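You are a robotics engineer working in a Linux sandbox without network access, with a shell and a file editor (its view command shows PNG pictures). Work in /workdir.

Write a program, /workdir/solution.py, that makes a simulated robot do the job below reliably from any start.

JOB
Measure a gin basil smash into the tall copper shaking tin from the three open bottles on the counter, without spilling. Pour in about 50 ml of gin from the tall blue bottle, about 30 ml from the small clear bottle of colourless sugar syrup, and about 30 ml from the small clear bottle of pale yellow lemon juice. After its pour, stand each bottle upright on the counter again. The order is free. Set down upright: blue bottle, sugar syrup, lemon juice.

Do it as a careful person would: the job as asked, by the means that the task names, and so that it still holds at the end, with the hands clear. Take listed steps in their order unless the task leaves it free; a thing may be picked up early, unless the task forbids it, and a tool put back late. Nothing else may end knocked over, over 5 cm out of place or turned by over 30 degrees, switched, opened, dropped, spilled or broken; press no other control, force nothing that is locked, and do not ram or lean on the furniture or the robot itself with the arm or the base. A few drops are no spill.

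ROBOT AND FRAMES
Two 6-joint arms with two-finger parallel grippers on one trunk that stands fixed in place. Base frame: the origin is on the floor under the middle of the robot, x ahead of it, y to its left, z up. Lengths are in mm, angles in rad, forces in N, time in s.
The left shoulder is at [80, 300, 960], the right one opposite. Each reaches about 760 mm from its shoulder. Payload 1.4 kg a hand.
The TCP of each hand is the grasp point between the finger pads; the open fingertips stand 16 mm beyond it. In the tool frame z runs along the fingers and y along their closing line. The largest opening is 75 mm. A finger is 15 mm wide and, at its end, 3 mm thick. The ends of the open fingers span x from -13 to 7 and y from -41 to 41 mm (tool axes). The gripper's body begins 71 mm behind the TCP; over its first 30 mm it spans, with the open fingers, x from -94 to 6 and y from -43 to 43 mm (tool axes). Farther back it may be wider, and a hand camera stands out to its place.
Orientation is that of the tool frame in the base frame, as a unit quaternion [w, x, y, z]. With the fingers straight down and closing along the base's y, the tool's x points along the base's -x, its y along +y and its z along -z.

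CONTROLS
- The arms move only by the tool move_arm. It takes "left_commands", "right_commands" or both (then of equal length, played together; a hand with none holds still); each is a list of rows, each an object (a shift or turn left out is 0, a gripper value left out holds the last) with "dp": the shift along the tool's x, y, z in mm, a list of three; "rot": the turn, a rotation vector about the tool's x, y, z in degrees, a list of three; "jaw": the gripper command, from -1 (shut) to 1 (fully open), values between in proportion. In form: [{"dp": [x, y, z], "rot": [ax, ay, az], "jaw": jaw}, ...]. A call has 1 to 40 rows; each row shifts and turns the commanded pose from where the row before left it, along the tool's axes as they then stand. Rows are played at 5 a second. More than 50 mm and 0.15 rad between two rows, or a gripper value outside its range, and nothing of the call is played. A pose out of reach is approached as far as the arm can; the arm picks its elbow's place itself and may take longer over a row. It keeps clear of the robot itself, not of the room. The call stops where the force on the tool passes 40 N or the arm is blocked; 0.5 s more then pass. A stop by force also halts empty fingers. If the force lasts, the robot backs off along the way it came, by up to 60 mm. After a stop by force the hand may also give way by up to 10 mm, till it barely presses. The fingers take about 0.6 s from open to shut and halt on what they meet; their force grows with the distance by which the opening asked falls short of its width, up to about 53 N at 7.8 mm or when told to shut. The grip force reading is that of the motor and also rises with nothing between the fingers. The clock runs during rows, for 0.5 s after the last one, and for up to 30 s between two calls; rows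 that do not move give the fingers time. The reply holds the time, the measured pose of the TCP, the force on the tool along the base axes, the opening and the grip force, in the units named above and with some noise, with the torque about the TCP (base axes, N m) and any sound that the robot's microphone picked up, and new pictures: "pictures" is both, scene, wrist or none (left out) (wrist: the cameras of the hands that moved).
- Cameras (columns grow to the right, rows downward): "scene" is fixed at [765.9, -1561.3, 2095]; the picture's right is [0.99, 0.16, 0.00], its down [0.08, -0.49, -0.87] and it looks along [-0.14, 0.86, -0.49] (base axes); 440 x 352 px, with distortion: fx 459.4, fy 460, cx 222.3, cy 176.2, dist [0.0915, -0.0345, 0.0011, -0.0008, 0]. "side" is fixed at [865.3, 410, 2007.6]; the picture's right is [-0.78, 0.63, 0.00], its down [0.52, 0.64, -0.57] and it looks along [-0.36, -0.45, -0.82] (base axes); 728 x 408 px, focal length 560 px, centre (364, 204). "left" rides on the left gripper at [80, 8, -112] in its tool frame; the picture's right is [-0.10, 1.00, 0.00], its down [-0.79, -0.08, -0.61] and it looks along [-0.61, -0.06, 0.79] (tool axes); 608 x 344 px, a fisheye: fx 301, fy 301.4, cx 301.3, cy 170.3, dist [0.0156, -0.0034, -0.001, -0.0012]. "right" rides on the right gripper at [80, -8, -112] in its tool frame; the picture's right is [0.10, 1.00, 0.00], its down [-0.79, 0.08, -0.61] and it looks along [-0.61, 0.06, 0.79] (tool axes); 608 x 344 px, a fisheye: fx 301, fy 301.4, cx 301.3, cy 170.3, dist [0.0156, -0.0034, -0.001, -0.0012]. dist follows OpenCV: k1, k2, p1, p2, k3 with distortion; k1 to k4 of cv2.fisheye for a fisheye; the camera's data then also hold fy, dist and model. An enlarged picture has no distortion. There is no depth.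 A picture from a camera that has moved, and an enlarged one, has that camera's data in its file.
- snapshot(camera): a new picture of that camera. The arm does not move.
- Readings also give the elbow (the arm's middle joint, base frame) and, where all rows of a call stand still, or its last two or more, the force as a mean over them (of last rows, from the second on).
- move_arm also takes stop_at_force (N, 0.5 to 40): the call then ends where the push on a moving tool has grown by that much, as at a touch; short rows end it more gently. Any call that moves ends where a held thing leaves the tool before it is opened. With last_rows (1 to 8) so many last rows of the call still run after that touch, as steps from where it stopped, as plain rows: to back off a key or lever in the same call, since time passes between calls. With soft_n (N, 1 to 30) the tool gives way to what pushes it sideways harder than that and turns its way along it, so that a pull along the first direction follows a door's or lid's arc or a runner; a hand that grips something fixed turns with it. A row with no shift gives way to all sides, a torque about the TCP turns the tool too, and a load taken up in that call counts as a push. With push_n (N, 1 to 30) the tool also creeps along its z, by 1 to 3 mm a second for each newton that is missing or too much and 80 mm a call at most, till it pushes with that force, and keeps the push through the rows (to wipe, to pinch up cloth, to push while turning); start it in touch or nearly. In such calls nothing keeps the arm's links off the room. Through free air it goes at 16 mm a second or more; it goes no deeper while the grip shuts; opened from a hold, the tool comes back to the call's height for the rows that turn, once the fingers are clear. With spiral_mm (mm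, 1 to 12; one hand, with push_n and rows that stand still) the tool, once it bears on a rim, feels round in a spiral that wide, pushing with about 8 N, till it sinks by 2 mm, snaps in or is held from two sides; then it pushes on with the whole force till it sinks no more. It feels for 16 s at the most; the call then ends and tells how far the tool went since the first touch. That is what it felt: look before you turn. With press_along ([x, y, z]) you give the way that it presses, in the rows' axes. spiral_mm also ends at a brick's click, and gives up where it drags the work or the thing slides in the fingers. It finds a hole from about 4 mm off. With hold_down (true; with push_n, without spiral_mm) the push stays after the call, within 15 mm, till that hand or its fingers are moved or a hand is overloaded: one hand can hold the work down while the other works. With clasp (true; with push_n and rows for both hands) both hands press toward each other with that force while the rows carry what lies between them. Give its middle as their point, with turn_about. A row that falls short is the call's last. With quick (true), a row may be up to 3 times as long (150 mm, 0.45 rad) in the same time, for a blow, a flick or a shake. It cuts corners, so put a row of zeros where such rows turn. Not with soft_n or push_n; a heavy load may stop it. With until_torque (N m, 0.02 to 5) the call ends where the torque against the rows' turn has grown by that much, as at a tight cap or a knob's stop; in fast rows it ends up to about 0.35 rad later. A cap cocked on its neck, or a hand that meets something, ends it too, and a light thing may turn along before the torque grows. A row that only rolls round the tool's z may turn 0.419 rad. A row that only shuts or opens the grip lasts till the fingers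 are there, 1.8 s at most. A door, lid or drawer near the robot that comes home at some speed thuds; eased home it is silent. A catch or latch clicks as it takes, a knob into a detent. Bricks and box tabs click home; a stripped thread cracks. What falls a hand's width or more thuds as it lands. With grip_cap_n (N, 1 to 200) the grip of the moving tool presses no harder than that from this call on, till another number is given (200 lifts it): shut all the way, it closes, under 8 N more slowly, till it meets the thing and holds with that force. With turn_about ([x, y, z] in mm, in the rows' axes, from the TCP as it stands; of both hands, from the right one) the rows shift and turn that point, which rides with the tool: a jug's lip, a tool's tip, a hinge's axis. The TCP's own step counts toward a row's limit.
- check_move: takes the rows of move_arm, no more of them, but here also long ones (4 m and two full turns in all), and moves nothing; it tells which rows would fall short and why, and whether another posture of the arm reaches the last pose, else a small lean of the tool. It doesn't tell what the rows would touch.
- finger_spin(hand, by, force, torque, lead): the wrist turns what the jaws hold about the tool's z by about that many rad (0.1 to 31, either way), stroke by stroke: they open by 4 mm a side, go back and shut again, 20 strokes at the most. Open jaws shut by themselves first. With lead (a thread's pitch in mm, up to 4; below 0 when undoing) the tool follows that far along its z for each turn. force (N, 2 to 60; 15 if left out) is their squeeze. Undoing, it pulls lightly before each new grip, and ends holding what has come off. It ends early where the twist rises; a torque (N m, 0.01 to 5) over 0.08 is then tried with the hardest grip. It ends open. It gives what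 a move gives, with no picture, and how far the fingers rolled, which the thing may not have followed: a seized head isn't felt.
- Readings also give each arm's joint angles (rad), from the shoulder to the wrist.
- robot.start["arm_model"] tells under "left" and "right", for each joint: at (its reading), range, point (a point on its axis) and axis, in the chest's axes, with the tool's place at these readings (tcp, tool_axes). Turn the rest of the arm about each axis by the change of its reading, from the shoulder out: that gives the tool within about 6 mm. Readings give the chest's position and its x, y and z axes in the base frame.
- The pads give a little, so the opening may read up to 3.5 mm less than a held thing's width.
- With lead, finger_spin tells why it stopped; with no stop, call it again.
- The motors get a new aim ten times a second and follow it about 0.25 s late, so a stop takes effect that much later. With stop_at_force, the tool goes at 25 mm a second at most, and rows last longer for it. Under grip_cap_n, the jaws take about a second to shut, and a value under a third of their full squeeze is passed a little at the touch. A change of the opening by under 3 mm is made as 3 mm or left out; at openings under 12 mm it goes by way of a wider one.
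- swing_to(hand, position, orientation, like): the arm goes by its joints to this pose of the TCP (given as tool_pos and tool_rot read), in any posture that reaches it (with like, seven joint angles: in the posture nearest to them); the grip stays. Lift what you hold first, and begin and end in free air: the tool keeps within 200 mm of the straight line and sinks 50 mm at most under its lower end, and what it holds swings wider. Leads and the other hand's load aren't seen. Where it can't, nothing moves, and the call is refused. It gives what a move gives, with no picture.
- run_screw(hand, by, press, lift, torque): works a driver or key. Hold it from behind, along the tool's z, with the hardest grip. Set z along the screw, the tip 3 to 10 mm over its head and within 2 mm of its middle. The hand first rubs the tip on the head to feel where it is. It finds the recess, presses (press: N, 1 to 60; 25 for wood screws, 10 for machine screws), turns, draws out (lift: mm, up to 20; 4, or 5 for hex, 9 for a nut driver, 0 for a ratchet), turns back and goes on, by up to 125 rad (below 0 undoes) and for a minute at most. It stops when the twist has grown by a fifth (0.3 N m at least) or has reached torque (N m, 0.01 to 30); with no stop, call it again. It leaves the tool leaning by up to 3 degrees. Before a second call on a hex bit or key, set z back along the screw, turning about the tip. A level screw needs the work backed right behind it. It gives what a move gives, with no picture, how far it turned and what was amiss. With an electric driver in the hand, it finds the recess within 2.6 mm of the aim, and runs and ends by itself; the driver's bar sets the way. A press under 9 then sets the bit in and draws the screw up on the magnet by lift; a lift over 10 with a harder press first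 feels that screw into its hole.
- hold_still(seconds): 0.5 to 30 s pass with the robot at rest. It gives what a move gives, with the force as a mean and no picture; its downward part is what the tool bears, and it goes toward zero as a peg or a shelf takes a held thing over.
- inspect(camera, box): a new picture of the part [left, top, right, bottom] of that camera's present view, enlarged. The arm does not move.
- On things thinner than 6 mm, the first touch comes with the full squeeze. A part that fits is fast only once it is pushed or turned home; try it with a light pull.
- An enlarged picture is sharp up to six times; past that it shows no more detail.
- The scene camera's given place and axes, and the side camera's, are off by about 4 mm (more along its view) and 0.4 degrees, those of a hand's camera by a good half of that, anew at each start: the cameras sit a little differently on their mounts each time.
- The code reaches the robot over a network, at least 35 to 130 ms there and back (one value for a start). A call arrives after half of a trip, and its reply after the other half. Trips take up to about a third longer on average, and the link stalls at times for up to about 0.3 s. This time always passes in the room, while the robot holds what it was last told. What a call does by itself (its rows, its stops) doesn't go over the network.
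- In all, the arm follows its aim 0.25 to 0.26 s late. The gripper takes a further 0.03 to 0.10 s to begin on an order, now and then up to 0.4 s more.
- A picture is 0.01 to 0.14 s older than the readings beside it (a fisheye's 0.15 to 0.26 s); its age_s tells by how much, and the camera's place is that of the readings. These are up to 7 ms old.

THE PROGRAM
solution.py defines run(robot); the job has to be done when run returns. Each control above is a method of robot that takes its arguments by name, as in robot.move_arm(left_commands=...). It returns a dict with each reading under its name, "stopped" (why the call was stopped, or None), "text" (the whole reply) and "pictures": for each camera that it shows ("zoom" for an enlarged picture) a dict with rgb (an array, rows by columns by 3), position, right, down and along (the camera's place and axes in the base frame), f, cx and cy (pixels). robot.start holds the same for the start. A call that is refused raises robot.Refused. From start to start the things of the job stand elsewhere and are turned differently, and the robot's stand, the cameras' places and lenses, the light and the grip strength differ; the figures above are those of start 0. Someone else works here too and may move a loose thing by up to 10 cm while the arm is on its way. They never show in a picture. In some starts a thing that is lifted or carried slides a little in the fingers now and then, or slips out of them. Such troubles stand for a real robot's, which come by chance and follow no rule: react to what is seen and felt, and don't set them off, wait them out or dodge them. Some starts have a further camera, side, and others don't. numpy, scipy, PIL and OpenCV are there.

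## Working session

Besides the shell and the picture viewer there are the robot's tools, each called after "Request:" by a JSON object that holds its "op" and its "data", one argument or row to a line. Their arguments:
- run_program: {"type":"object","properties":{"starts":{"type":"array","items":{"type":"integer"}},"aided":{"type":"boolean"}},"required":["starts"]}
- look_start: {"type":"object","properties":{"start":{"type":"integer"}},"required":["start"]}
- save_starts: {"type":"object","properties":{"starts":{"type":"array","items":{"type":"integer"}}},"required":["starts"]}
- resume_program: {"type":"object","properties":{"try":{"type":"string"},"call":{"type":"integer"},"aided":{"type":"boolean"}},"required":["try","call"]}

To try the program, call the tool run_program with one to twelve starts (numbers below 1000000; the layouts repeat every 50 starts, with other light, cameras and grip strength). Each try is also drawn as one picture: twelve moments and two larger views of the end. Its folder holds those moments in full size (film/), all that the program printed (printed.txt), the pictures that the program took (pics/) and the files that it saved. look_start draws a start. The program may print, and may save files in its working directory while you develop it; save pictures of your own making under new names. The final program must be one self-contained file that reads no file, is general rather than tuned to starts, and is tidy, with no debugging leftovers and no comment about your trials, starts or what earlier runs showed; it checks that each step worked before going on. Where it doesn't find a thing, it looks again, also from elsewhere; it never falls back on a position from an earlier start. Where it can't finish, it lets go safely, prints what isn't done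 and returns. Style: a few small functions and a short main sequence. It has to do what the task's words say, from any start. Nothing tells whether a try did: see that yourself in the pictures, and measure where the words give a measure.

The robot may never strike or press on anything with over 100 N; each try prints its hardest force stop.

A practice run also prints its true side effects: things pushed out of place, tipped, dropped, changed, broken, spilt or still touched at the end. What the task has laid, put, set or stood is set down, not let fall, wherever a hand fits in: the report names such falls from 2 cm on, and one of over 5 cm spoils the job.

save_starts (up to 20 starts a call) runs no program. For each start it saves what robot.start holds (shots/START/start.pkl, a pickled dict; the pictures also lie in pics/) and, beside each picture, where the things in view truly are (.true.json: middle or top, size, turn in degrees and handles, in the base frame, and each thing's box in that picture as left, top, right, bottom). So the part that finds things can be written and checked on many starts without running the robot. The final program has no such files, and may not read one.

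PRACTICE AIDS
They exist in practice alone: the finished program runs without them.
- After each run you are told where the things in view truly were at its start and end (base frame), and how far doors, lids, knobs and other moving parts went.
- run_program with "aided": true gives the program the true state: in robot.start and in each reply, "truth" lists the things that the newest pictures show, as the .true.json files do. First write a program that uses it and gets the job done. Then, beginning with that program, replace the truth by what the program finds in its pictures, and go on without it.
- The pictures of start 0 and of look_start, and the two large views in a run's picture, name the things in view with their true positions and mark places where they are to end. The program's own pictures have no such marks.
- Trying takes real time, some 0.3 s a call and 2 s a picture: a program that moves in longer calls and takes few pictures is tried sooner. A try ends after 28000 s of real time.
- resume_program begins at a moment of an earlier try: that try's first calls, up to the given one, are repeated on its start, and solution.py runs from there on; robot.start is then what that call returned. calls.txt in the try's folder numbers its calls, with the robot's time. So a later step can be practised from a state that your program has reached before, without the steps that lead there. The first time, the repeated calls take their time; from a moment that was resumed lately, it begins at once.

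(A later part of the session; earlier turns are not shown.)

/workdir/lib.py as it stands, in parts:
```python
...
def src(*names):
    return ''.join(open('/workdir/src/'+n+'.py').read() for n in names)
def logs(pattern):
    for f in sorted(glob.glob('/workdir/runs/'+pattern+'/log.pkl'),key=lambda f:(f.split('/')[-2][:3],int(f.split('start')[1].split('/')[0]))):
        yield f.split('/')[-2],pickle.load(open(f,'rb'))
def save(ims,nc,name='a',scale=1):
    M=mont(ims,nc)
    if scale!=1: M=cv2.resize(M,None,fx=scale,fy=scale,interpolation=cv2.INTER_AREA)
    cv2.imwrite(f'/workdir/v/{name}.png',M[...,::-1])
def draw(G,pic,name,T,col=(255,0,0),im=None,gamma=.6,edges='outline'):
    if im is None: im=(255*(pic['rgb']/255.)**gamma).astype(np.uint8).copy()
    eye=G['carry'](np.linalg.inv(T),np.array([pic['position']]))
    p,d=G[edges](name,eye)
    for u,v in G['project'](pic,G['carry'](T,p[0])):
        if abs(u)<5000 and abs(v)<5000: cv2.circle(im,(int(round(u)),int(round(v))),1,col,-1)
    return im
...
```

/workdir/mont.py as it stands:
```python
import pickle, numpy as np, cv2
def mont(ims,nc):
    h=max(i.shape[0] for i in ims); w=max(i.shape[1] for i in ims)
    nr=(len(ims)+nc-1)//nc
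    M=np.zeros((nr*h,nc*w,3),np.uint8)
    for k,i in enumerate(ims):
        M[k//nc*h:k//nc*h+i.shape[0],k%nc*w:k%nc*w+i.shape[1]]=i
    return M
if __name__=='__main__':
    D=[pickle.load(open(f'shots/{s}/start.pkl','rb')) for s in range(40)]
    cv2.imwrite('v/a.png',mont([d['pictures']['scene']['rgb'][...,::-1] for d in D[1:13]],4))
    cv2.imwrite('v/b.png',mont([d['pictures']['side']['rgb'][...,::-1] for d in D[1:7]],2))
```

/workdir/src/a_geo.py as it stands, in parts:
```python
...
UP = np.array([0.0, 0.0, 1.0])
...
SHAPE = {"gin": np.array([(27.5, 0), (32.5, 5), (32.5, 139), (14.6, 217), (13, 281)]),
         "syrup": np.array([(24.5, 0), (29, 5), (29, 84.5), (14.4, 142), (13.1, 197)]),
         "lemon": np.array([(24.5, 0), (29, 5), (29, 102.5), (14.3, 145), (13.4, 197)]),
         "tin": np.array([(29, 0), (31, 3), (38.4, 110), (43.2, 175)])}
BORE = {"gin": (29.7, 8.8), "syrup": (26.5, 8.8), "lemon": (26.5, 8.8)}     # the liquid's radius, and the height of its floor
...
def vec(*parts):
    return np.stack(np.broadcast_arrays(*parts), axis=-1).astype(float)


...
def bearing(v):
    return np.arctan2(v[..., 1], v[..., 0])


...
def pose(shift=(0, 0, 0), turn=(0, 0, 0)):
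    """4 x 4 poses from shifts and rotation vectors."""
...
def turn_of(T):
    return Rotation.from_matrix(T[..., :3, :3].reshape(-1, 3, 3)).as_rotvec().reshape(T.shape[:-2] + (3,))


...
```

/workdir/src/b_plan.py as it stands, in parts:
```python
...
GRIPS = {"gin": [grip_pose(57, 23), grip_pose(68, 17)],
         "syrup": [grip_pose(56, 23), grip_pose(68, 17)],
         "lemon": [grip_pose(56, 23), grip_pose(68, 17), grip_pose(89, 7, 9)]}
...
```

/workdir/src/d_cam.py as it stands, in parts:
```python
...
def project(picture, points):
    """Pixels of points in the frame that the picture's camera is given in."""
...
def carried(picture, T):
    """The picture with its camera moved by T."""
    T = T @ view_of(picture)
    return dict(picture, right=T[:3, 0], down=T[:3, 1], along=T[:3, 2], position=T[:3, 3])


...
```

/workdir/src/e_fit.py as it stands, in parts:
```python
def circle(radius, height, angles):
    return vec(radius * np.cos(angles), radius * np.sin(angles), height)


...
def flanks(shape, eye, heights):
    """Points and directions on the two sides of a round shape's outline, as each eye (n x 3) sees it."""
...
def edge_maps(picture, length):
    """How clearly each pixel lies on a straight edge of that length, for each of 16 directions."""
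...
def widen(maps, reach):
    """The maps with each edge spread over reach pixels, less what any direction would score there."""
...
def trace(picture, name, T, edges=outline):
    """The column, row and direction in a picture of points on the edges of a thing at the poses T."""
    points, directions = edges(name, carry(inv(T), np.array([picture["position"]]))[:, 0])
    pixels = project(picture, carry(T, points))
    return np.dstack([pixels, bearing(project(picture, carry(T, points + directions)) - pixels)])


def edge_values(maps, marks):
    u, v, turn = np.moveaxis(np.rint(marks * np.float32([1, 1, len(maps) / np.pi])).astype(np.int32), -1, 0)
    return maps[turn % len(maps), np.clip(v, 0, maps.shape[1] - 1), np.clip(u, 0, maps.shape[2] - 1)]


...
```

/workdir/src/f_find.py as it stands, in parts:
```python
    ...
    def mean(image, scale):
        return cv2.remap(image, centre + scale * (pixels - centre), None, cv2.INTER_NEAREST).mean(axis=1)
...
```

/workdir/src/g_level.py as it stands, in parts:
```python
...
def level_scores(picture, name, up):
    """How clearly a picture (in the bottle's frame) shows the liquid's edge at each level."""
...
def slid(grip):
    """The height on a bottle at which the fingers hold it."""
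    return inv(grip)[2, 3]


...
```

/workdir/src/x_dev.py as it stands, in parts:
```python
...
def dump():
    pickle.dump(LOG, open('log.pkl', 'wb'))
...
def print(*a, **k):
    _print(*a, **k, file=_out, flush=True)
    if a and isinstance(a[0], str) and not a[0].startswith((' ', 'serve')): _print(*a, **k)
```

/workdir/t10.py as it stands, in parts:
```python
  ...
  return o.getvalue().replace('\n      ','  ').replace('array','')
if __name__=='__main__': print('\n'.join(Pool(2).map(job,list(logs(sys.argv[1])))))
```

```bash
cd /workdir; cat > t12.py <<'E'
from lib import *
G={}; exec(src('a_geo','b_plan','d_cam','e_fit'),G)
L=pickle.load(open('runs/039_start10/log.pkl','rb'))
ims=[]
for e in L[:22]:
    if e['tag']=='level':
        print('level',e['t'],e['truths'][0].get('centre'),e['truths'][0].get('tilt'))
        ims.append(draw(G,e['pictures'][0],e['name'],e['grip'],edges='close_outline',gamma=.5))
    if e['tag'] in('near',):
        print(e['tag'],e['true']['gin']['centre'],e['true']['gin'].get('tilt'))
        ims.append((255*(e['pic']['rgb']/255)**.5).astype(np.uint8))
save([cv2.resize(i,(int(400*i.shape[1]/i.shape[0]),400)) for i in ims[:8]],4)
pickle.dump(L[:40],open('runs/039_start10/log.pkl','wb'))
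E
python3 t12.py
```

```text
near [557.0, -58.0, 1080.0] 0
near [524.0, -62.0, 1080.0] 0
level 171.4 [286.0, 41.0, 1193.0] 19
level 192.3 [286.0, 35.0, 1194.0] 22
near [553.0, -61.0, 1080.0] 0
level 266.0 [320.0, 8.0, 1268.0] 24
level 286.9 [320.0, 8.0, 1270.0] 24
near [509.0, -86.0, 1080.0] 0
level 363.6 [271.0, 46.0, 1263.0] 20
near [507.0, -87.0, 1080.0] 0
```

View /workdir/v/a.png

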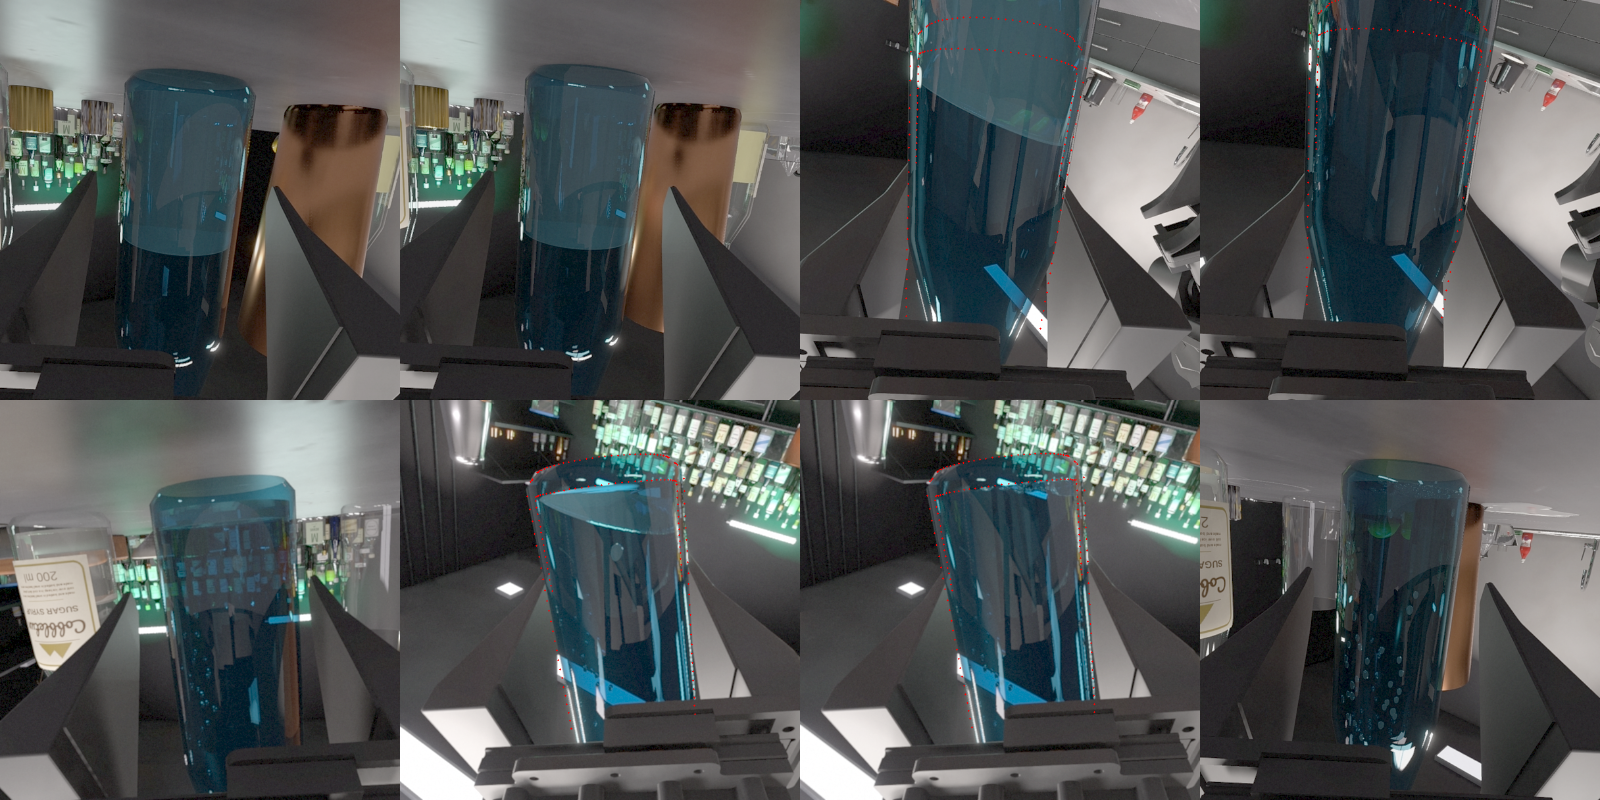

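```bash
cd /workdir; cat > tips.py <<'E'
import re,sys,glob
for name in ('gin','syrup','lemon'):
  print(name)
  for f in sorted(glob.glob('/workdir/runs/'+sys.argv[1]+'/dev.txt'),key=lambda f:(f.split('/')[-2][:3],int(f.split('start')[1].split('/')[0]))):
    o='';cur=None
    for l in open(f).readlines()[:400]:
        w=l.split()
        if l.startswith('serve'):
            cur=w[1]
            if cur==name: o+=' |'+w[2][0]+w[4]
        if cur!=name: continue
        if l.startswith('  level'):
            g=re.findall(r'\[(.*?)\]',l); a,b=map(float,w[3].split('/'))
            o+=' %s@%.0f'%(w[1],float(g[0].split()[2]))+('?' if a<1.22*b else '')
        if l.startswith('  TIP'): o+='(%.1f>%.0f)'%(float(w[5]),float(w[9]))
    print(' ',f.split('/')[-2][9:],o[:230])
E
python3 tips.py '039*'
```

```text
gin
  1  |l57 73.8@56 72.4@56(0.3>4) 68.4@56(1.5>11) 62.6@56(2.0>16) 60.6@59(1.8>6) 59.8@65(2.0>2) 48.0@69(2.3>33)
  2  |l57 91.4@57 86.2@60(0.2>14) 78.2@60(0.6>22) 76.4@61(-0.1>5) 72.0@60(0.1>12)
  3  |l57 77.8@55 77.8@55(0.3>0) 74.0@66(2.0>10) |l57 74.2@58 63.0@58(2.6>31) 53.8@65(1.6>26)
  4  |r57 72.0@56 71.6@56(0.3>1) 65.0@56(1.9>18) 58.2@56(1.9>19) 54.4@56(1.3>10)
  6  |l57 85.8@55 77.8@55(0.3>22) 71.6@55(0.0>17) 70.0@55(-0.3>4) 69.2@55(-0.1>2) 66.4@55(0.0>8)
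  7  |l57 89.0@54 85.6@54(0.2>9) 80.4@54(0.9>14) 75.0@57(1.0>15) 72.2@57(0.6>8) 72.4@59? |r57 102.6@57? |l57 70.8@55(0.3>4)
  8  |r57 82.4@54 69.0@54(0.3>37) 62.2@54(-1.0>19)
  10  |r57 |r57 24.6@60 107.6@66? |l57 15.6@52(10.5>25) 57.0@52? |r57 122.6@59? |r57 123.4@57? |r57 123.4@57? |r57 63.4@57? |r57 120.0@56? |l57 59.4@55? |l57 14.8@56? |l57 40.6@64? |r57 124.0@56? |l57 112.6@55? |r57 123.4@62? |r57 118.
  11  |r57 75.2@58 70.6@58(0.3>13) 64.4@58(0.8>17) 61.8@58(0.6>7) 58.6@58(0.6>9) 57.6@58(0.3>3)
  12  |r57 72.4@56 67.0@56(0.3>15) 62.4@56(0.6>13) 59.8@56(0.7>7) 56.6@56(0.8>9) 54.6@56(0.7>6)
  13  |r57 85.0@56 86.0@56(0.3>-3) 80.0@56(2.0>17) 73.2@56(2.2>19) 68.8@56(1.8>12) 66.0@57(1.4>8)
  14  |l57 83.4@56 74.8@56(0.3>24) 68.6@56(-0.1>17) 63.6@56(-0.5>14)
syrup
  1  |r56 52.2@54 51.6@55(4.7>1) 44.4@57(7.1>16) 39.2@59(6.1>12)
  2  |l56 65.0@52 58.4@52(4.5>15) 54.0@52(3.9>10) 52.2@52(3.4>4)
  3  |r56 50.8@54? |r56 51.2@56 46.8@56(4.7>10) 42.2@55(5.1>10) 37.4@55(5.2>11)
  4  |r56 61.8@63 56.4@68(4.6>12) |r56 57.4@56 53.0@62(4.6>10) 47.6@62(4.8>12)
  6  |r56 59.6@56 54.0@56(4.6>12) 50.2@56(4.4>8) 44.8@56(4.6>12)
  7  |r56 63.8@56 58.8@56(4.5>11) 54.8@57(4.6>9) 50.0@60(4.8>11)
  8  |r56 55.4@52 47.8@53(4.6>17) 45.0@53(3.6>6) 42.6@59(3.8>5)
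  10 
  11  |r56 93.0@58? |r56 65.0@59? |r56 62.0@58 55.0@58(4.5>15) 52.0@58(3.8>7) 48.4@57(4.0>8)
  12  |l56 61.6@49 53.6@49(4.6>18) 50.6@49(3.3>7) 48.0@49(3.2>6)
  13  |r56 47.8@61? |r56 50.0@59 45.2@64? |r56 45.0@62? |r56 49.8@60? |r56 44.6@62? |r56 83.4@56? |r56 107.6@58? |r56 46.2@57(4.7>8) 39.0@57(5.4>16) 36.6@57(4.1>5)
  14  |r56 61.4@56 54.0@56(4.6>16) 50.6@56(3.6>8) 47.4@56(3.4>7)
lemon
  1  |l56 58.8@55 52.4@56(4.2>14) 49.0@56(3.7>8) 46.0@56(3.9>7)
  2  |l56 54.0@60 48.6@66(4.3>12) |l56 48.6@57 43.4@61(4.2>12) 41.2@62(3.6>5)
  3  |l56 62.8@59 56.8@61(4.2>13) 52.6@61(3.8>9) 48.6@61(3.6>9)
  4  |l56 56.6@54? |l56 58.2@56? |l56 62.2@54 57.0@54? |l56 57.8@56? |l56 57.0@56(4.2>12) 52.0@57(4.2>11) 50.2@57(3.8>4) 49.2@65(3.7>2)
  6  |l56 |r56 50.4@57? |r56 49.2@56 40.2@56(4.4>20) 35.0@56(3.4>12)
  7  |l56 63.8@52 58.6@51(4.2>12) 54.0@57(4.2>10) 52.6@61(4.0>3) 50.2@66(4.4>5)
  8  |l56 56.0@56 50.6@57(4.3>12) 46.0@59(4.2>10) 39.6@67(3.9>14)
  10 
  11  |r56 53.0@55 48.0@56(4.3>11) 42.4@56(4.4>12) 38.6@55(3.7>8)
  12  |l56 63.6@55 56.8@55(4.2>15) 51.4@55(3.5>12) 50.4@55(2.2>2)
  13  |l56 51.8@53 44.4@57(4.3>16) 41.2@56(3.4>7) 38.0@56(3.4>7)
  14  |l68 49.8@67? |l68 49.0@67 40.2@67(4.4>19) 35.8@67(3.5>10)
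```

```bash
cd /workdir; cat > show.py <<'E'
# show.py run name first count [which picture]
from lib import *
exec(src('a_geo','b_plan','d_cam','e_fit','g_level'))
def panel(e,k,g=None,level=None):
    g=e['grip'] if g is None else g; level=e['level'] if level is None else level
    p=e['pictures'][k]; name=e['name']
    im=draw(globals(),p,name,g,edges='close_outline',gamma=.5)
    q=carried(p,inv(g)); up=e['ups'][k]@g[:3,:3]
    ring=circle(BORE[name][0],0,bearing(q['position'])+np.linspace(-1.2,1.2,14))
    for u,v in project(q,ring+(level-(ring@up/up[2])[:,None])*UP): cv2.circle(im,(int(u),int(v)),2,(0,255,0),-1)
    im=im[:470,120:-120].copy()
    cv2.putText(im,'%.1f@%.0f d%.0f p%.0f'%(level,slid(g),inv(g)[0,3],np.degrees(turn_of(inv(GRIPS[name][0])@g))[1]),(5,460),0,.8,(255,255,0),2)
    return im
if __name__=='__main__':
    ims=[]
    for spec in sys.argv[1:]:
        run,name,a,b=spec.split(',')
        for n,L in logs(run):
            for e in [e for e in L if e['tag']=='level' and e['name']==name][int(a):int(b)]: ims.append(panel(e,0))
    save(ims,5,scale=.85)
E
python3 show.py 039_start1,gin,2,7 039_start3,gin,1,6; grep -A1 'held' runs/039_start1/dev.txt | head -20 | cut -c1-110
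```

```text
   held 0.50 [ 2.4 -0.4  0.6 -0.8  0.7  0. ] [  7.2  41.8 122.8   2.1   4.2   0. ]
  level 73.8 score 1.43/0.71 lean 1 [-2.3  1.  55.9] [-0.6  0.8 -0. ] [3.6, 3.6]
--
   held 0.48 [ 2.4  0.1  0.3 -0.9  0.3  0. ] [  0.5   1.6 130.1   0.2   4.5   0. ]
  level 72.4 score 1.48/0.67 lean 0 [-2.7  0.9 56.2] [-0.6  1.1 -0. ] [3.0, 3.1]
--
   held 0.48 [ 1.8 -0.6  0.3  1.4  0.3  0. ] [  0.5   1.6 134.4   0.2   4.5   0. ]
  level 68.4 score 1.49/0.72 lean 1 [-2.9  1.  56.5] [-0.6  1.1 -0. ] [3.2, 3.8]
--
   held 0.47 [1.2 0.5 0.5 1.4 0.1 0. ] [  0.4   1.6 117.7   0.2   4.2   0. ]
  level 62.6 score 1.15/0.71 lean 1 [-3.1  0.8 56.2] [-0.5  1.  -0. ] [3.4, 3.3]
--
   held 0.44 [ 1.7 -0.9 -0.4  1.8  0.4  0. ] [  0.5   1.6 124.6   0.2   3.9   0. ]
  level 60.6 score 1.35/0.74 lean 1 [-3.3  0.9 59.3] [-0.5  1.2 -0. ] [3.5, 3.9]
--
   held 0.46 [ 0.5 -0.2 -1.1  2.1  0.4  0. ] [  0.7   1.7 138.5   0.2   3.1   0. ]
  level 59.8 score 1.74/0.72 lean 1 [-3.3  0.9 65.3] [-0.4  1.6 -0. ] [2.9, 2.8]
--
   held 0.30 [ 0.2 -0.7 -0.5  1.9 -0.3  0. ] [ 0.4  1.5 25.8  0.2  1.   0. ]
  level 48.0 score 1.82/0.74 lean 1 [-3.3  1.  69.1] [-0.3  0.9 -0. ] [11.2, 11.6]
```

View /workdir/v/a.png

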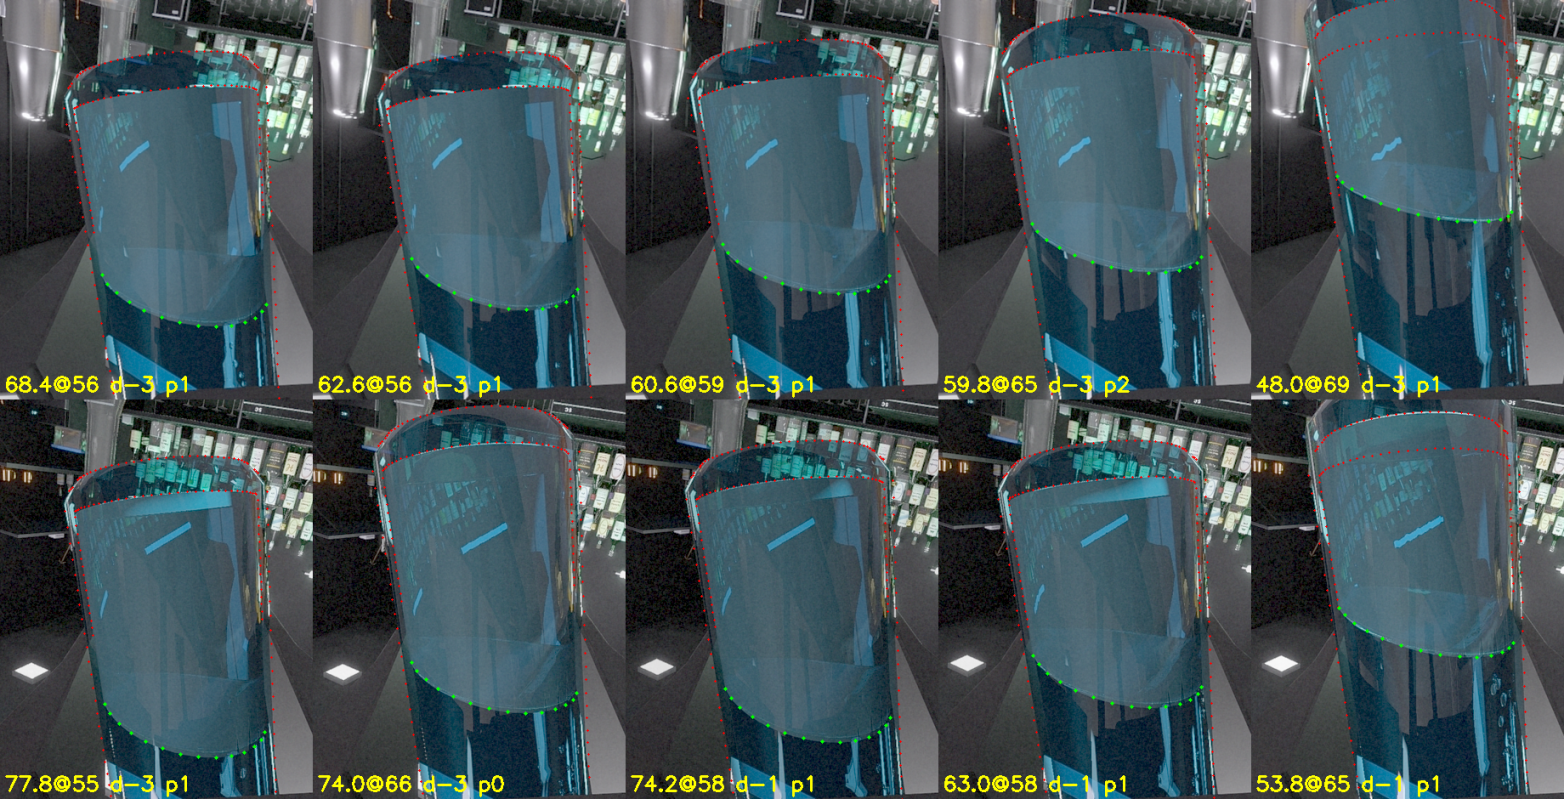

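```bash
cd /workdir; cat > t13.py <<'E'
from lib import *
from multiprocessing import Pool
cv2.setNumThreads(1)
exec(src('a_geo','b_plan','d_cam','e_fit','g_level'))
LEVELS=np.arange(-8,20,.2)
def job(a):
    n,L=a; R=[]
    for i,e in enumerate([e for e in L if e['tag']=='level']):
        name,g=e['name'],e['grip']
        s=np.mean([level_scores(carried(p,inv(g)),name,UP) for p in e['pictures']],axis=0)
        fl=np.abs(LEVELS-8.8)<1.5; ba=np.abs(LEVELS+.5)<1.5
        z=np.mean([SHAPE[name][-1,1]/2-(inv(t['tool']@g)@(t['centre']+[1]))[2] for t in e['truths'] if 'centre' in t])
        R.append((n[4:],name,e['side'][0],i,slid(g),s[fl].max(),LEVELS[fl][s[fl].argmax()],s[ba].max(),z))
    return R
R=sum(Pool(2).map(job,[a for a in logs('039*')]),[])
pickle.dump(R,open('t13.pkl','wb'))
last=None
for r in R:
    if r[:3]!=last: print('\n',*r[:3],end=': '); last=r[:3]
    print('%.0f %.1f(%.1f)/%.1f z%.0f;'%r[4:],end=' ')
E
python3 t13.py | cut -c1-250
```

```text
 start1 gin l: 56 1.4(8.8)/1.1 z4; 56 1.4(9.0)/1.1 z3; 56 1.3(9.0)/1.2 z4; 56 1.2(8.8)/1.0 z3; 59 1.3(9.0)/1.0 z4; 65 1.3(9.2)/1.1 z3; 69 0.5(10.0)/0.9 z11; 
 start1 syrup r: 54 1.5(8.8)/1.4 z1; 55 1.7(9.0)/1.5 z1; 57 1.4(9.0)/1.4 z1; 59 1.4(9.0)/1.0 z2; 
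 start1 lemon l: 55 2.0(9.0)/1.1 z1; 55 1.9(8.8)/1.2 z0; 56 2.0(9.0)/1.1 z1; 56 2.0(9.0)/1.2 z0; 
 start2 gin l: 57 0.9(9.0)/1.0 z5; 60 1.3(8.8)/1.3 z4; 60 1.3(9.0)/1.4 z4; 61 1.1(9.0)/1.3 z3; 60 1.1(9.0)/1.3 z3; 
 start2 syrup l: 52 1.1(9.0)/0.6 z-0; 52 1.2(9.0)/0.6 z-0; 52 1.2(8.8)/0.5 z-0; 52 1.2(8.8)/0.6 z-0; 
 start2 lemon l: 60 1.0(9.0)/0.9 z0; 66 1.2(8.8)/0.8 z1; 57 1.0(8.8)/0.7 z1; 61 1.0(8.8)/0.9 z1; 61 0.9(9.0)/0.9 z0; 
 start3 gin l: 55 1.4(9.0)/0.9 z6; 55 1.3(9.0)/0.8 z6; 66 1.3(8.6)/0.8 z6; 58 1.4(8.8)/0.8 z5; 58 1.3(8.8)/0.8 z5; 65 0.7(10.2)/1.2 z12; 
 start3 lemon l: 59 1.5(8.8)/0.8 z2; 61 1.4(9.0)/0.8 z1; 61 1.3(9.0)/0.7 z1; 61 1.4(8.8)/0.7 z1; 
 start3 syrup r: 54 1.8(8.8)/1.7 z4; 55 1.8(9.0)/1.7 z3; 56 1.7(9.0)/1.6 z3; 55 1.7(9.0)/1.6 z3; 55 1.6(8.8)/1.6 z3; 
 start4 gin r: 56 1.0(8.8)/1.2 z5; 56 1.2(8.8)/1.4 z5; 56 1.2(8.8)/1.3 z5; 56 1.1(9.0)/1.3 z5; 56 1.2(8.8)/1.4 z5; 
 start4 syrup r: 63 1.6(8.8)/1.0 z3; 68 1.9(8.6)/0.8 z3; 56 1.0(9.2)/1.0 z4; 62 1.7(8.8)/1.3 z4; 61 1.8(9.0)/1.3 z3; 
 start4 lemon l: 54 1.4(9.0)/0.6 z-4; 56 1.3(8.8)/0.7 z-4; 54 1.3(9.0)/0.6 z-4; 54 1.3(8.6)/0.6 z-4; 56 1.3(8.8)/0.7 z-4; 56 1.0(8.4)/0.9 z-4; 57 1.3(8.8)/0.6 z-4; 57 1.2(8.6)/0.9 z-5; 65 1.1(9.0)/0.9 z-5; 
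 start6 gin l: 55 0.8(9.2)/1.4 z6; 55 0.8(9.0)/1.5 z6; 55 0.7(7.4)/1.5 z6; 55 0.7(9.2)/1.4 z6; 55 0.7(9.0)/1.5 z6; 55 0.7(9.0)/1.5 z5; 
 start6 syrup r: 56 1.5(9.2)/1.0 z5; 56 1.5(8.8)/0.9 z5; 56 1.6(9.0)/0.8 z5; 56 1.7(8.8)/0.9 z5; 
 start6 lemon r: 57 2.0(8.8)/1.2 z5; 56 1.6(9.0)/1.0 z5; 56 1.6(9.0)/1.1 z4; 56 1.5(9.0)/1.1 z4; 
 start7 gin l: 54 0.8(9.4)/1.7 z6; 54 0.8(9.2)/1.6 z5; 54 0.8(9.4)/1.0 z6; 57 0.7(8.0)/1.5 z5; 57 0.8(8.0)/1.5 z5; 59 1.0(9.0)/0.9 z9; 
 start7 gin r: 57 0.5(9.4)/0.5 z76; 
 start7 gin l: 55 0.8(7.4)/1.5 z5; 
 start7 syrup r: 56 1.7(8.8)/1.5 z2; 56 1.4(8.8)/1.3 z2; 57 1.5(8.8)/1.3 z2; 60 1.4(8.8)/1.2 z2; 
 start7 lemon l: 52 1.7(9.0)/1.1 z-1; 51 1.6(8.8)/1.0 z-1; 57 1.3(8.6)/0.7 z-1; 61 1.3(8.6)/1.1 z-0; 66 1.2(8.6)/0.9 z-0; 
 start8 gin r: 54 1.1(8.8)/1.3 z5; 54 1.1(8.6)/1.2 z5; 54 1.3(9.4)/1.6 z5; 
 start8 lemon l: 56 1.4(8.8)/0.7 z4; 57 1.1(8.6)/0.7 z3; 59 1.1(8.8)/0.8 z3; 67 1.3(8.6)/0.7 z3; 
 start8 syrup r: 52 1.0(8.8)/0.7 z2; 53 0.9(8.8)/0.6 z2; 53 0.9(8.6)/0.6 z2; 59 0.9(8.8)/1.0 z2; 
 start10 gin r: 61 0.4(10.0)/0.4 z57; 66 0.4(8.2)/0.8 z63; 
 start10 gin l: 52 1.1(9.0)/1.1 z0; 52 0.7(8.8)/1.1 z-0; 
 start10 gin r: 59 0.9(9.4)/1.4 z1; 57 0.7(9.4)/1.4 z0; 57 0.7(9.4)/1.1 z1; 57 1.0(9.2)/1.4 z1; 56 1.1(9.0)/1.4 z1; 
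 start10 gin l: 55 1.2(9.0)/1.1 z-1; 
 start11 gin r: 57 1.1(9.0)/1.4 z4; 58 1.0(9.4)/1.1 z4; 58 1.1(9.2)/1.4 z4; 58 1.0(9.2)/1.4 z4; 58 1.1(9.2)/1.5 z4; 58 1.0(9.4)/1.4 z4; 
 start11 lemon r: 55 2.0(9.0)/1.6 z-0; 56 2.0(9.0)/1.6 z-1; 56 2.0(9.0)/1.6 z-1; 55 2.0(8.8)/1.6 z-1; 
 start11 syrup r: 58 1.9(9.0)/1.6 z-1; 59 1.7(9.0)/1.3 z-1; 58 1.8(9.0)/1.5 z-1; 58 1.7(8.8)/1.5 z-1; 58 1.7(9.0)/1.4 z-1; 57 1.7(8.8)/1.4 z-0; 
 start12 gin r: 56 1.0(9.8)/1.0 z7; 56 1.2(9.2)/1.5 z8; 56 1.2(9.2)/1.5 z8; 56 1.3(9.2)/1.5 z7; 56 1.1(9.4)/1.4 z7; 56 1.3(9.2)/1.6 z7; 
 start12 lemon l: 55 1.3(9.0)/0.8 z3; 55 1.3(9.0)/0.9 z3; 55 1.3(9.2)/0.8 z3; 55 1.3(9.0)/0.8 z3; 
 start12 syrup l: 49 1.0(8.8)/0.6 z4; 49 1.0(9.2)/0.6 z3; 49 1.0(9.0)/0.7 z3; 49 1.1(9.0)/0.6 z4; 
 start13 gin r: 56 1.3(9.0)/1.4 z3; 56 1.1(9.2)/1.2 z3; 56 1.2(9.2)/1.3 z3; 56 1.2(9.0)/1.4 z3; 56 1.1(9.0)/1.5 z3; 57 1.3(9.2)/1.4 z3; 
 start13 syrup r: 61 1.0(8.4)/0.5 z33; 
 start13 lemon l: 53 1.8(9.2)/1.1 z-3; 57 1.9(9.0)/1.4 z-4; 56 1.6(9.2)/1.2 z-3; 56 1.9(9.2)/1.4 z-3; 
 start13 syrup r: 59 1.6(9.0)/1.3 z0; 64 1.4(9.0)/1.1 z0; 62 1.4(9.0)/1.1 z-0; 59 1.0(9.2)/0.8 z-3; 62 1.5(8.8)/1.2 z-0; 56 1.4(9.2)/1.3 z-1; 58 0.9(9.0)/0.9 z37; 57 1.3(9.2)/1.1 z-1; 57 1.5(9.2)/1.3 z-1; 57 1.6(9.0)/1.3 z-1; 
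 start14 gin l: 56 0.8(9.2)/1.4 z5; 56 0.9(8.6)/1.2 z6; 56 0.8(9.2)/1.4 z5; 56 0.7(9.0)/1.4 z5; 
 start14 syrup r: 56 1.5(9.2)/1.3 z1; 56 1.5(9.2)/1.3 z1; 55 1.8(8.8)/1.6 z2; 56 1.7(9.0)/1.5 z1; 
 start14 lemon l: 67 1.2(8.6)/1.0 z2; 67 1.4(8.8)/1.1 z3; 67 1.5(8.8)/1.0 z2; 67 1.5(8.8)/1.0 z3; 
```

```bash
cd /workdir; cat > t14.py <<'E'
from lib import *
from multiprocessing import Pool
cv2.setNumThreads(1)
exec(src('a_geo','b_plan','d_cam','e_fit','g_level'))
def sides(name,eye): return flanks(SHAPE[name],eye,np.arange(1,SHAPE[name][-1,1],2))
def job(a):
    n,L=a; R=[]
    for i,e in enumerate([e for e in L if e['tag']=='level']):
        name,g=e['name'],e['grip']
        maps=widen(np.mean([edge_maps(p,8) for p in e['pictures']],axis=0),2)
        S=np.arange(-20,90,2.)
        marks=trace(e['pictures'][0],name,g@pose(vec(0,0,-S)),sides)
        sc=edge_values(maps,marks).sum(axis=1)
        z=np.mean([SHAPE[name][-1,1]/2-(inv(t['tool']@g)@(t['centre']+[1]))[2] for t in e['truths'] if 'centre' in t])
        def col(r,h):
            o=[]
            for p in e['pictures']:
                q=carried(p,inv(g)); P=circle(r,np.array(h)[:,None],bearing(q['position'])+np.linspace(-.9,.9,60))
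                o.append(cv2.remap(np.log(p['rgb'].astype(np.float32)+10),project(q,P).astype(np.float32),None,cv2.INTER_LINEAR,borderMode=cv2.BORDER_REPLICATE).mean(axis=0))
            return np.concatenate(o)
        r,h=(SHAPE[name][0] if name=='gin' else BORE[name]); d=np.array([.8,1.2,1.6,2,2.4])
        st=col(r,h+d)-col(r,h-d)
        w={'gin':[-1,0,1],'lemon':[.5,.5,-1],'syrup':[.33,.33,.33]}[name]
        R.append((n[4:],name,e['side'][0],i,slid(g),S[sc.argmax()],sc.max()-sc[np.abs(S)<=4].max(),np.median(st@w),z))
    return R
R=sum(Pool(2).map(job,[a for a in logs('039*')]),[])
last=None
for r in sorted(R,key=lambda r:r[1]):
    if r[:3]!=last: print('\n',*r[:3],end=': '); last=r[:3]
    print('%.0f%+.0f(%.0f) %.2f z%.0f;'%r[4:],end=' ')
E
python3 t14.py | cut -c1-250
```

```text
 start1 gin l: 56+24(1) 0.55 z4; 56+22(0) 0.56 z3; 56+12(1) 0.55 z4; 56+0(0) 0.52 z3; 59+0(0) 0.48 z4; 65+0(0) 0.53 z3; 69+8(4) 0.01 z11; 
 start2 gin l: 57+16(0) 0.34 z5; 60+0(0) 0.75 z4; 60+0(0) 0.65 z4; 61+0(0) 0.67 z3; 60+0(0) 0.65 z3; 
 start3 gin l: 55+0(0) 0.46 z6; 55+0(0) 0.48 z6; 66+0(0) 0.51 z6; 58+8(0) 0.51 z5; 58+0(0) 0.55 z5; 65+20(3) 0.11 z12; 
 start4 gin r: 56+0(0) 0.37 z5; 56+0(0) 0.36 z5; 56+0(0) 0.34 z5; 56+0(0) 0.35 z5; 56+0(0) 0.34 z5; 
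 start6 gin l: 55+44(1) 0.70 z6; 55+20(1) 0.74 z6; 55+38(2) 0.70 z6; 55+0(0) 0.70 z6; 55+0(0) 0.69 z6; 55+0(0) 0.70 z5; 
 start7 gin l: 54+22(3) 0.72 z6; 54+22(1) 0.71 z5; 54+18(1) 0.27 z6; 57+20(1) 0.69 z5; 57+0(0) 0.73 z5; 59+8(1) 0.11 z9; 
 start7 gin r: 57+74(36) 0.00 z76; 
 start7 gin l: 55+44(1) 0.74 z5; 
 start8 gin r: 54+0(0) 0.72 z5; 54+0(0) 0.72 z5; 54+0(0) 0.71 z5; 
 start10 gin r: 61+56(25) -0.00 z57; 66+48(24) -0.00 z63; 
 start10 gin l: 52+26(2) 0.26 z0; 52+20(0) 0.21 z-0; 
 start10 gin r: 59+0(0) 0.28 z1; 57+0(0) 0.26 z0; 57+0(0) 0.33 z1; 57+0(0) 0.28 z1; 56+0(0) 0.27 z1; 
 start10 gin l: 55+0(0) 0.30 z-1; 
 start11 gin r: 57+0(0) 0.77 z4; 58+0(0) 0.75 z4; 58+0(0) 0.75 z4; 58+0(0) 0.76 z4; 58+0(0) 0.75 z4; 58+0(0) 0.77 z4; 
 start12 gin r: 56+0(0) 0.74 z7; 56+0(0) 0.75 z8; 56+0(0) 0.75 z8; 56+0(0) 0.75 z7; 56+0(0) 0.77 z7; 56+0(0) 0.78 z7; 
 start13 gin r: 56+8(0) 0.45 z3; 56+0(0) 0.43 z3; 56+0(0) 0.41 z3; 56+0(0) 0.48 z3; 56+0(0) 0.45 z3; 57+6(0) 0.51 z3; 
 start14 gin l: 56+22(1) 0.50 z5; 56+0(0) 0.52 z6; 56+30(0) 0.52 z5; 56+0(0) 0.54 z5; 
 start1 lemon l: 55+0(0) 0.34 z1; 55+0(0) 0.33 z0; 56+0(0) 0.34 z1; 56+0(0) 0.34 z0; 
 start2 lemon l: 60+0(0) 0.30 z0; 66+0(0) 0.31 z1; 57+0(0) 0.30 z1; 61+0(0) 0.30 z1; 61+0(0) 0.30 z0; 
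 start3 lemon l: 59+0(0) 0.34 z2; 61+0(0) 0.33 z1; 61+0(0) 0.33 z1; 61+0(0) 0.34 z1; 
 start4 lemon l: 54+0(0) 0.35 z-4; 56+0(0) 0.35 z-4; 54+0(0) 0.35 z-4; 54+0(0) 0.35 z-4; 56+0(0) 0.35 z-4; 56+0(0) 0.32 z-4; 57+0(0) 0.36 z-4; 57+0(0) 0.34 z-5; 65+0(0) 0.34 z-5; 
 start6 lemon r: 57+0(0) 0.33 z5; 56+0(0) 0.31 z5; 56+0(0) 0.31 z4; 56+2(0) 0.31 z4; 
 start7 lemon l: 52+0(0) 0.35 z-1; 51+0(0) 0.34 z-1; 57+0(0) 0.31 z-1; 61+0(0) 0.31 z-0; 66+0(0) 0.29 z-0; 
 start8 lemon l: 56+0(0) 0.34 z4; 57+0(0) 0.33 z3; 59-2(0) 0.32 z3; 67-2(0) 0.28 z3; 
 start11 lemon r: 55+0(0) 0.36 z-0; 56+0(0) 0.36 z-1; 56+0(0) 0.35 z-1; 55+0(0) 0.36 z-1; 
 start12 lemon l: 55+0(0) 0.32 z3; 55+0(0) 0.31 z3; 55+0(0) 0.31 z3; 55+0(0) 0.30 z3; 
 start13 lemon l: 53+0(0) 0.34 z-3; 57+0(0) 0.34 z-4; 56+0(0) 0.33 z-3; 56+0(0) 0.34 z-3; 
 start14 lemon l: 67+0(0) 0.32 z2; 67+0(0) 0.33 z3; 67+0(0) 0.32 z2; 67+0(0) 0.33 z3; 
 start1 syrup r: 54+0(0) 0.63 z1; 55+0(0) 0.62 z1; 57+0(0) 0.69 z1; 59-12(2) 0.69 z2; 
 start2 syrup l: 52+0(0) 0.10 z-0; 52+0(0) 0.17 z-0; 52+0(0) 0.04 z-0; 52+0(0) 0.06 z-0; 
 start3 syrup r: 54+0(0) 0.66 z4; 55+0(0) 0.54 z3; 56+0(0) 0.52 z3; 55+0(0) 0.53 z3; 55+0(0) 0.54 z3; 
 start4 syrup r: 63+10(1) 0.66 z3; 68+0(0) 0.61 z3; 56+0(0) 0.72 z4; 62+0(0) 0.64 z4; 61+0(0) 0.63 z3; 
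 start6 syrup r: 56-2(0) 0.53 z5; 56-2(0) 0.53 z5; 56-2(0) 0.56 z5; 56+0(0) 0.55 z5; 
 start7 syrup r: 56+0(0) 0.59 z2; 56+0(0) 0.59 z2; 57+0(0) 0.58 z2; 60+0(0) 0.57 z2; 
 start8 syrup r: 52+0(0) 0.10 z2; 53-2(0) 0.14 z2; 53-2(0) 0.10 z2; 59-2(0) 0.19 z2; 
 start11 syrup r: 58+0(0) 0.67 z-1; 59+0(0) 0.67 z-1; 58+0(0) 0.67 z-1; 58+0(0) 0.67 z-1; 58+0(0) 0.65 z-1; 57+0(0) 0.66 z-0; 
 start12 syrup l: 49+0(0) 0.01 z4; 49+0(0) -0.08 z3; 49+0(0) 0.02 z3; 49+0(0) -0.04 z4; 
 start13 syrup r: 61+36(32) 0.02 z33; 59+0(0) 0.71 z0; 64+0(0) 0.68 z0; 62+0(0) 0.66 z-0; 59-4(0) 0.23 z-3; 62+0(0) 0.55 z-0; 56+0(0) 0.72 z-1; 58+40(31) -0.02 z37; 57+0(0) 0.68 z-1; 57+0(0) 0.73 z-1; 57+0(0) 0.73 z-1; 
 start14 syrup r: 56+0(0) 0.75 z1; 56+0(0) 0.73 z1; 55+0(0) 0.74 z2; 56+0(0) 0.74 z1; 
```

```bash
cd /workdir; python3 show.py 039_start7,gin,2,3 039_start7,gin,5,6 039_start13,syrup,1,7 039_start4,lemon,0,4 039_start6,lemon,0,1 039_start14,lemon,0,1 039_start11,syrup,1,2; grep -h 'level' runs/039_start13/dev.txt | tail -10 | cut -c1-40 | tr '\n' ';'; grep -h 'level' runs/039_start4/dev.txt | tail -9 | cut -c1-40| tr '\n' ';'
```

```text
  level 50.0 score 0.95/0.70 lean 2 [ 5.;  level 45.2 score 0.80/0.75 lean 1 [ 5.;  level 45.0 score 0.79/0.77 lean 0 [ 2.;  level 49.8 score 0.80/0.72 lean 3 [ 4.;  level 44.6 score 0.83/0.74 lean 0 [ 2.;  level 83.4 score 0.90/0.77 lean 2 [ 3.;  level 107.6 score 0.72/0.72 lean 1 [ 5;  level 46.2 score 1.35/0.79 lean -1 [ 1;  level 39.0 score 1.33/0.77 lean 0 [ 1.;  level 36.6 score 1.47/0.73 lean 1 [ 1.;  level 56.6 score 0.79/0.79 lean 1 [ 0.;  level 58.2 score 0.90/0.84 lean -2 [ 2;  level 62.2 score 0.95/0.74 lean 1 [ 4.;  level 57.0 score 0.80/0.75 lean -3 [ 4;  level 57.8 score 0.92/0.76 lean -2 [ 4;  level 57.0 score 1.00/0.80 lean -2 [ 4;  level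 52.0 score 0.92/0.75 lean 0 [ 4.;  level 50.2 score 0.92/0.73 lean 3 [ 5.;  level 49.2 score 1.29/0.80 lean 0 [ 5.;
```

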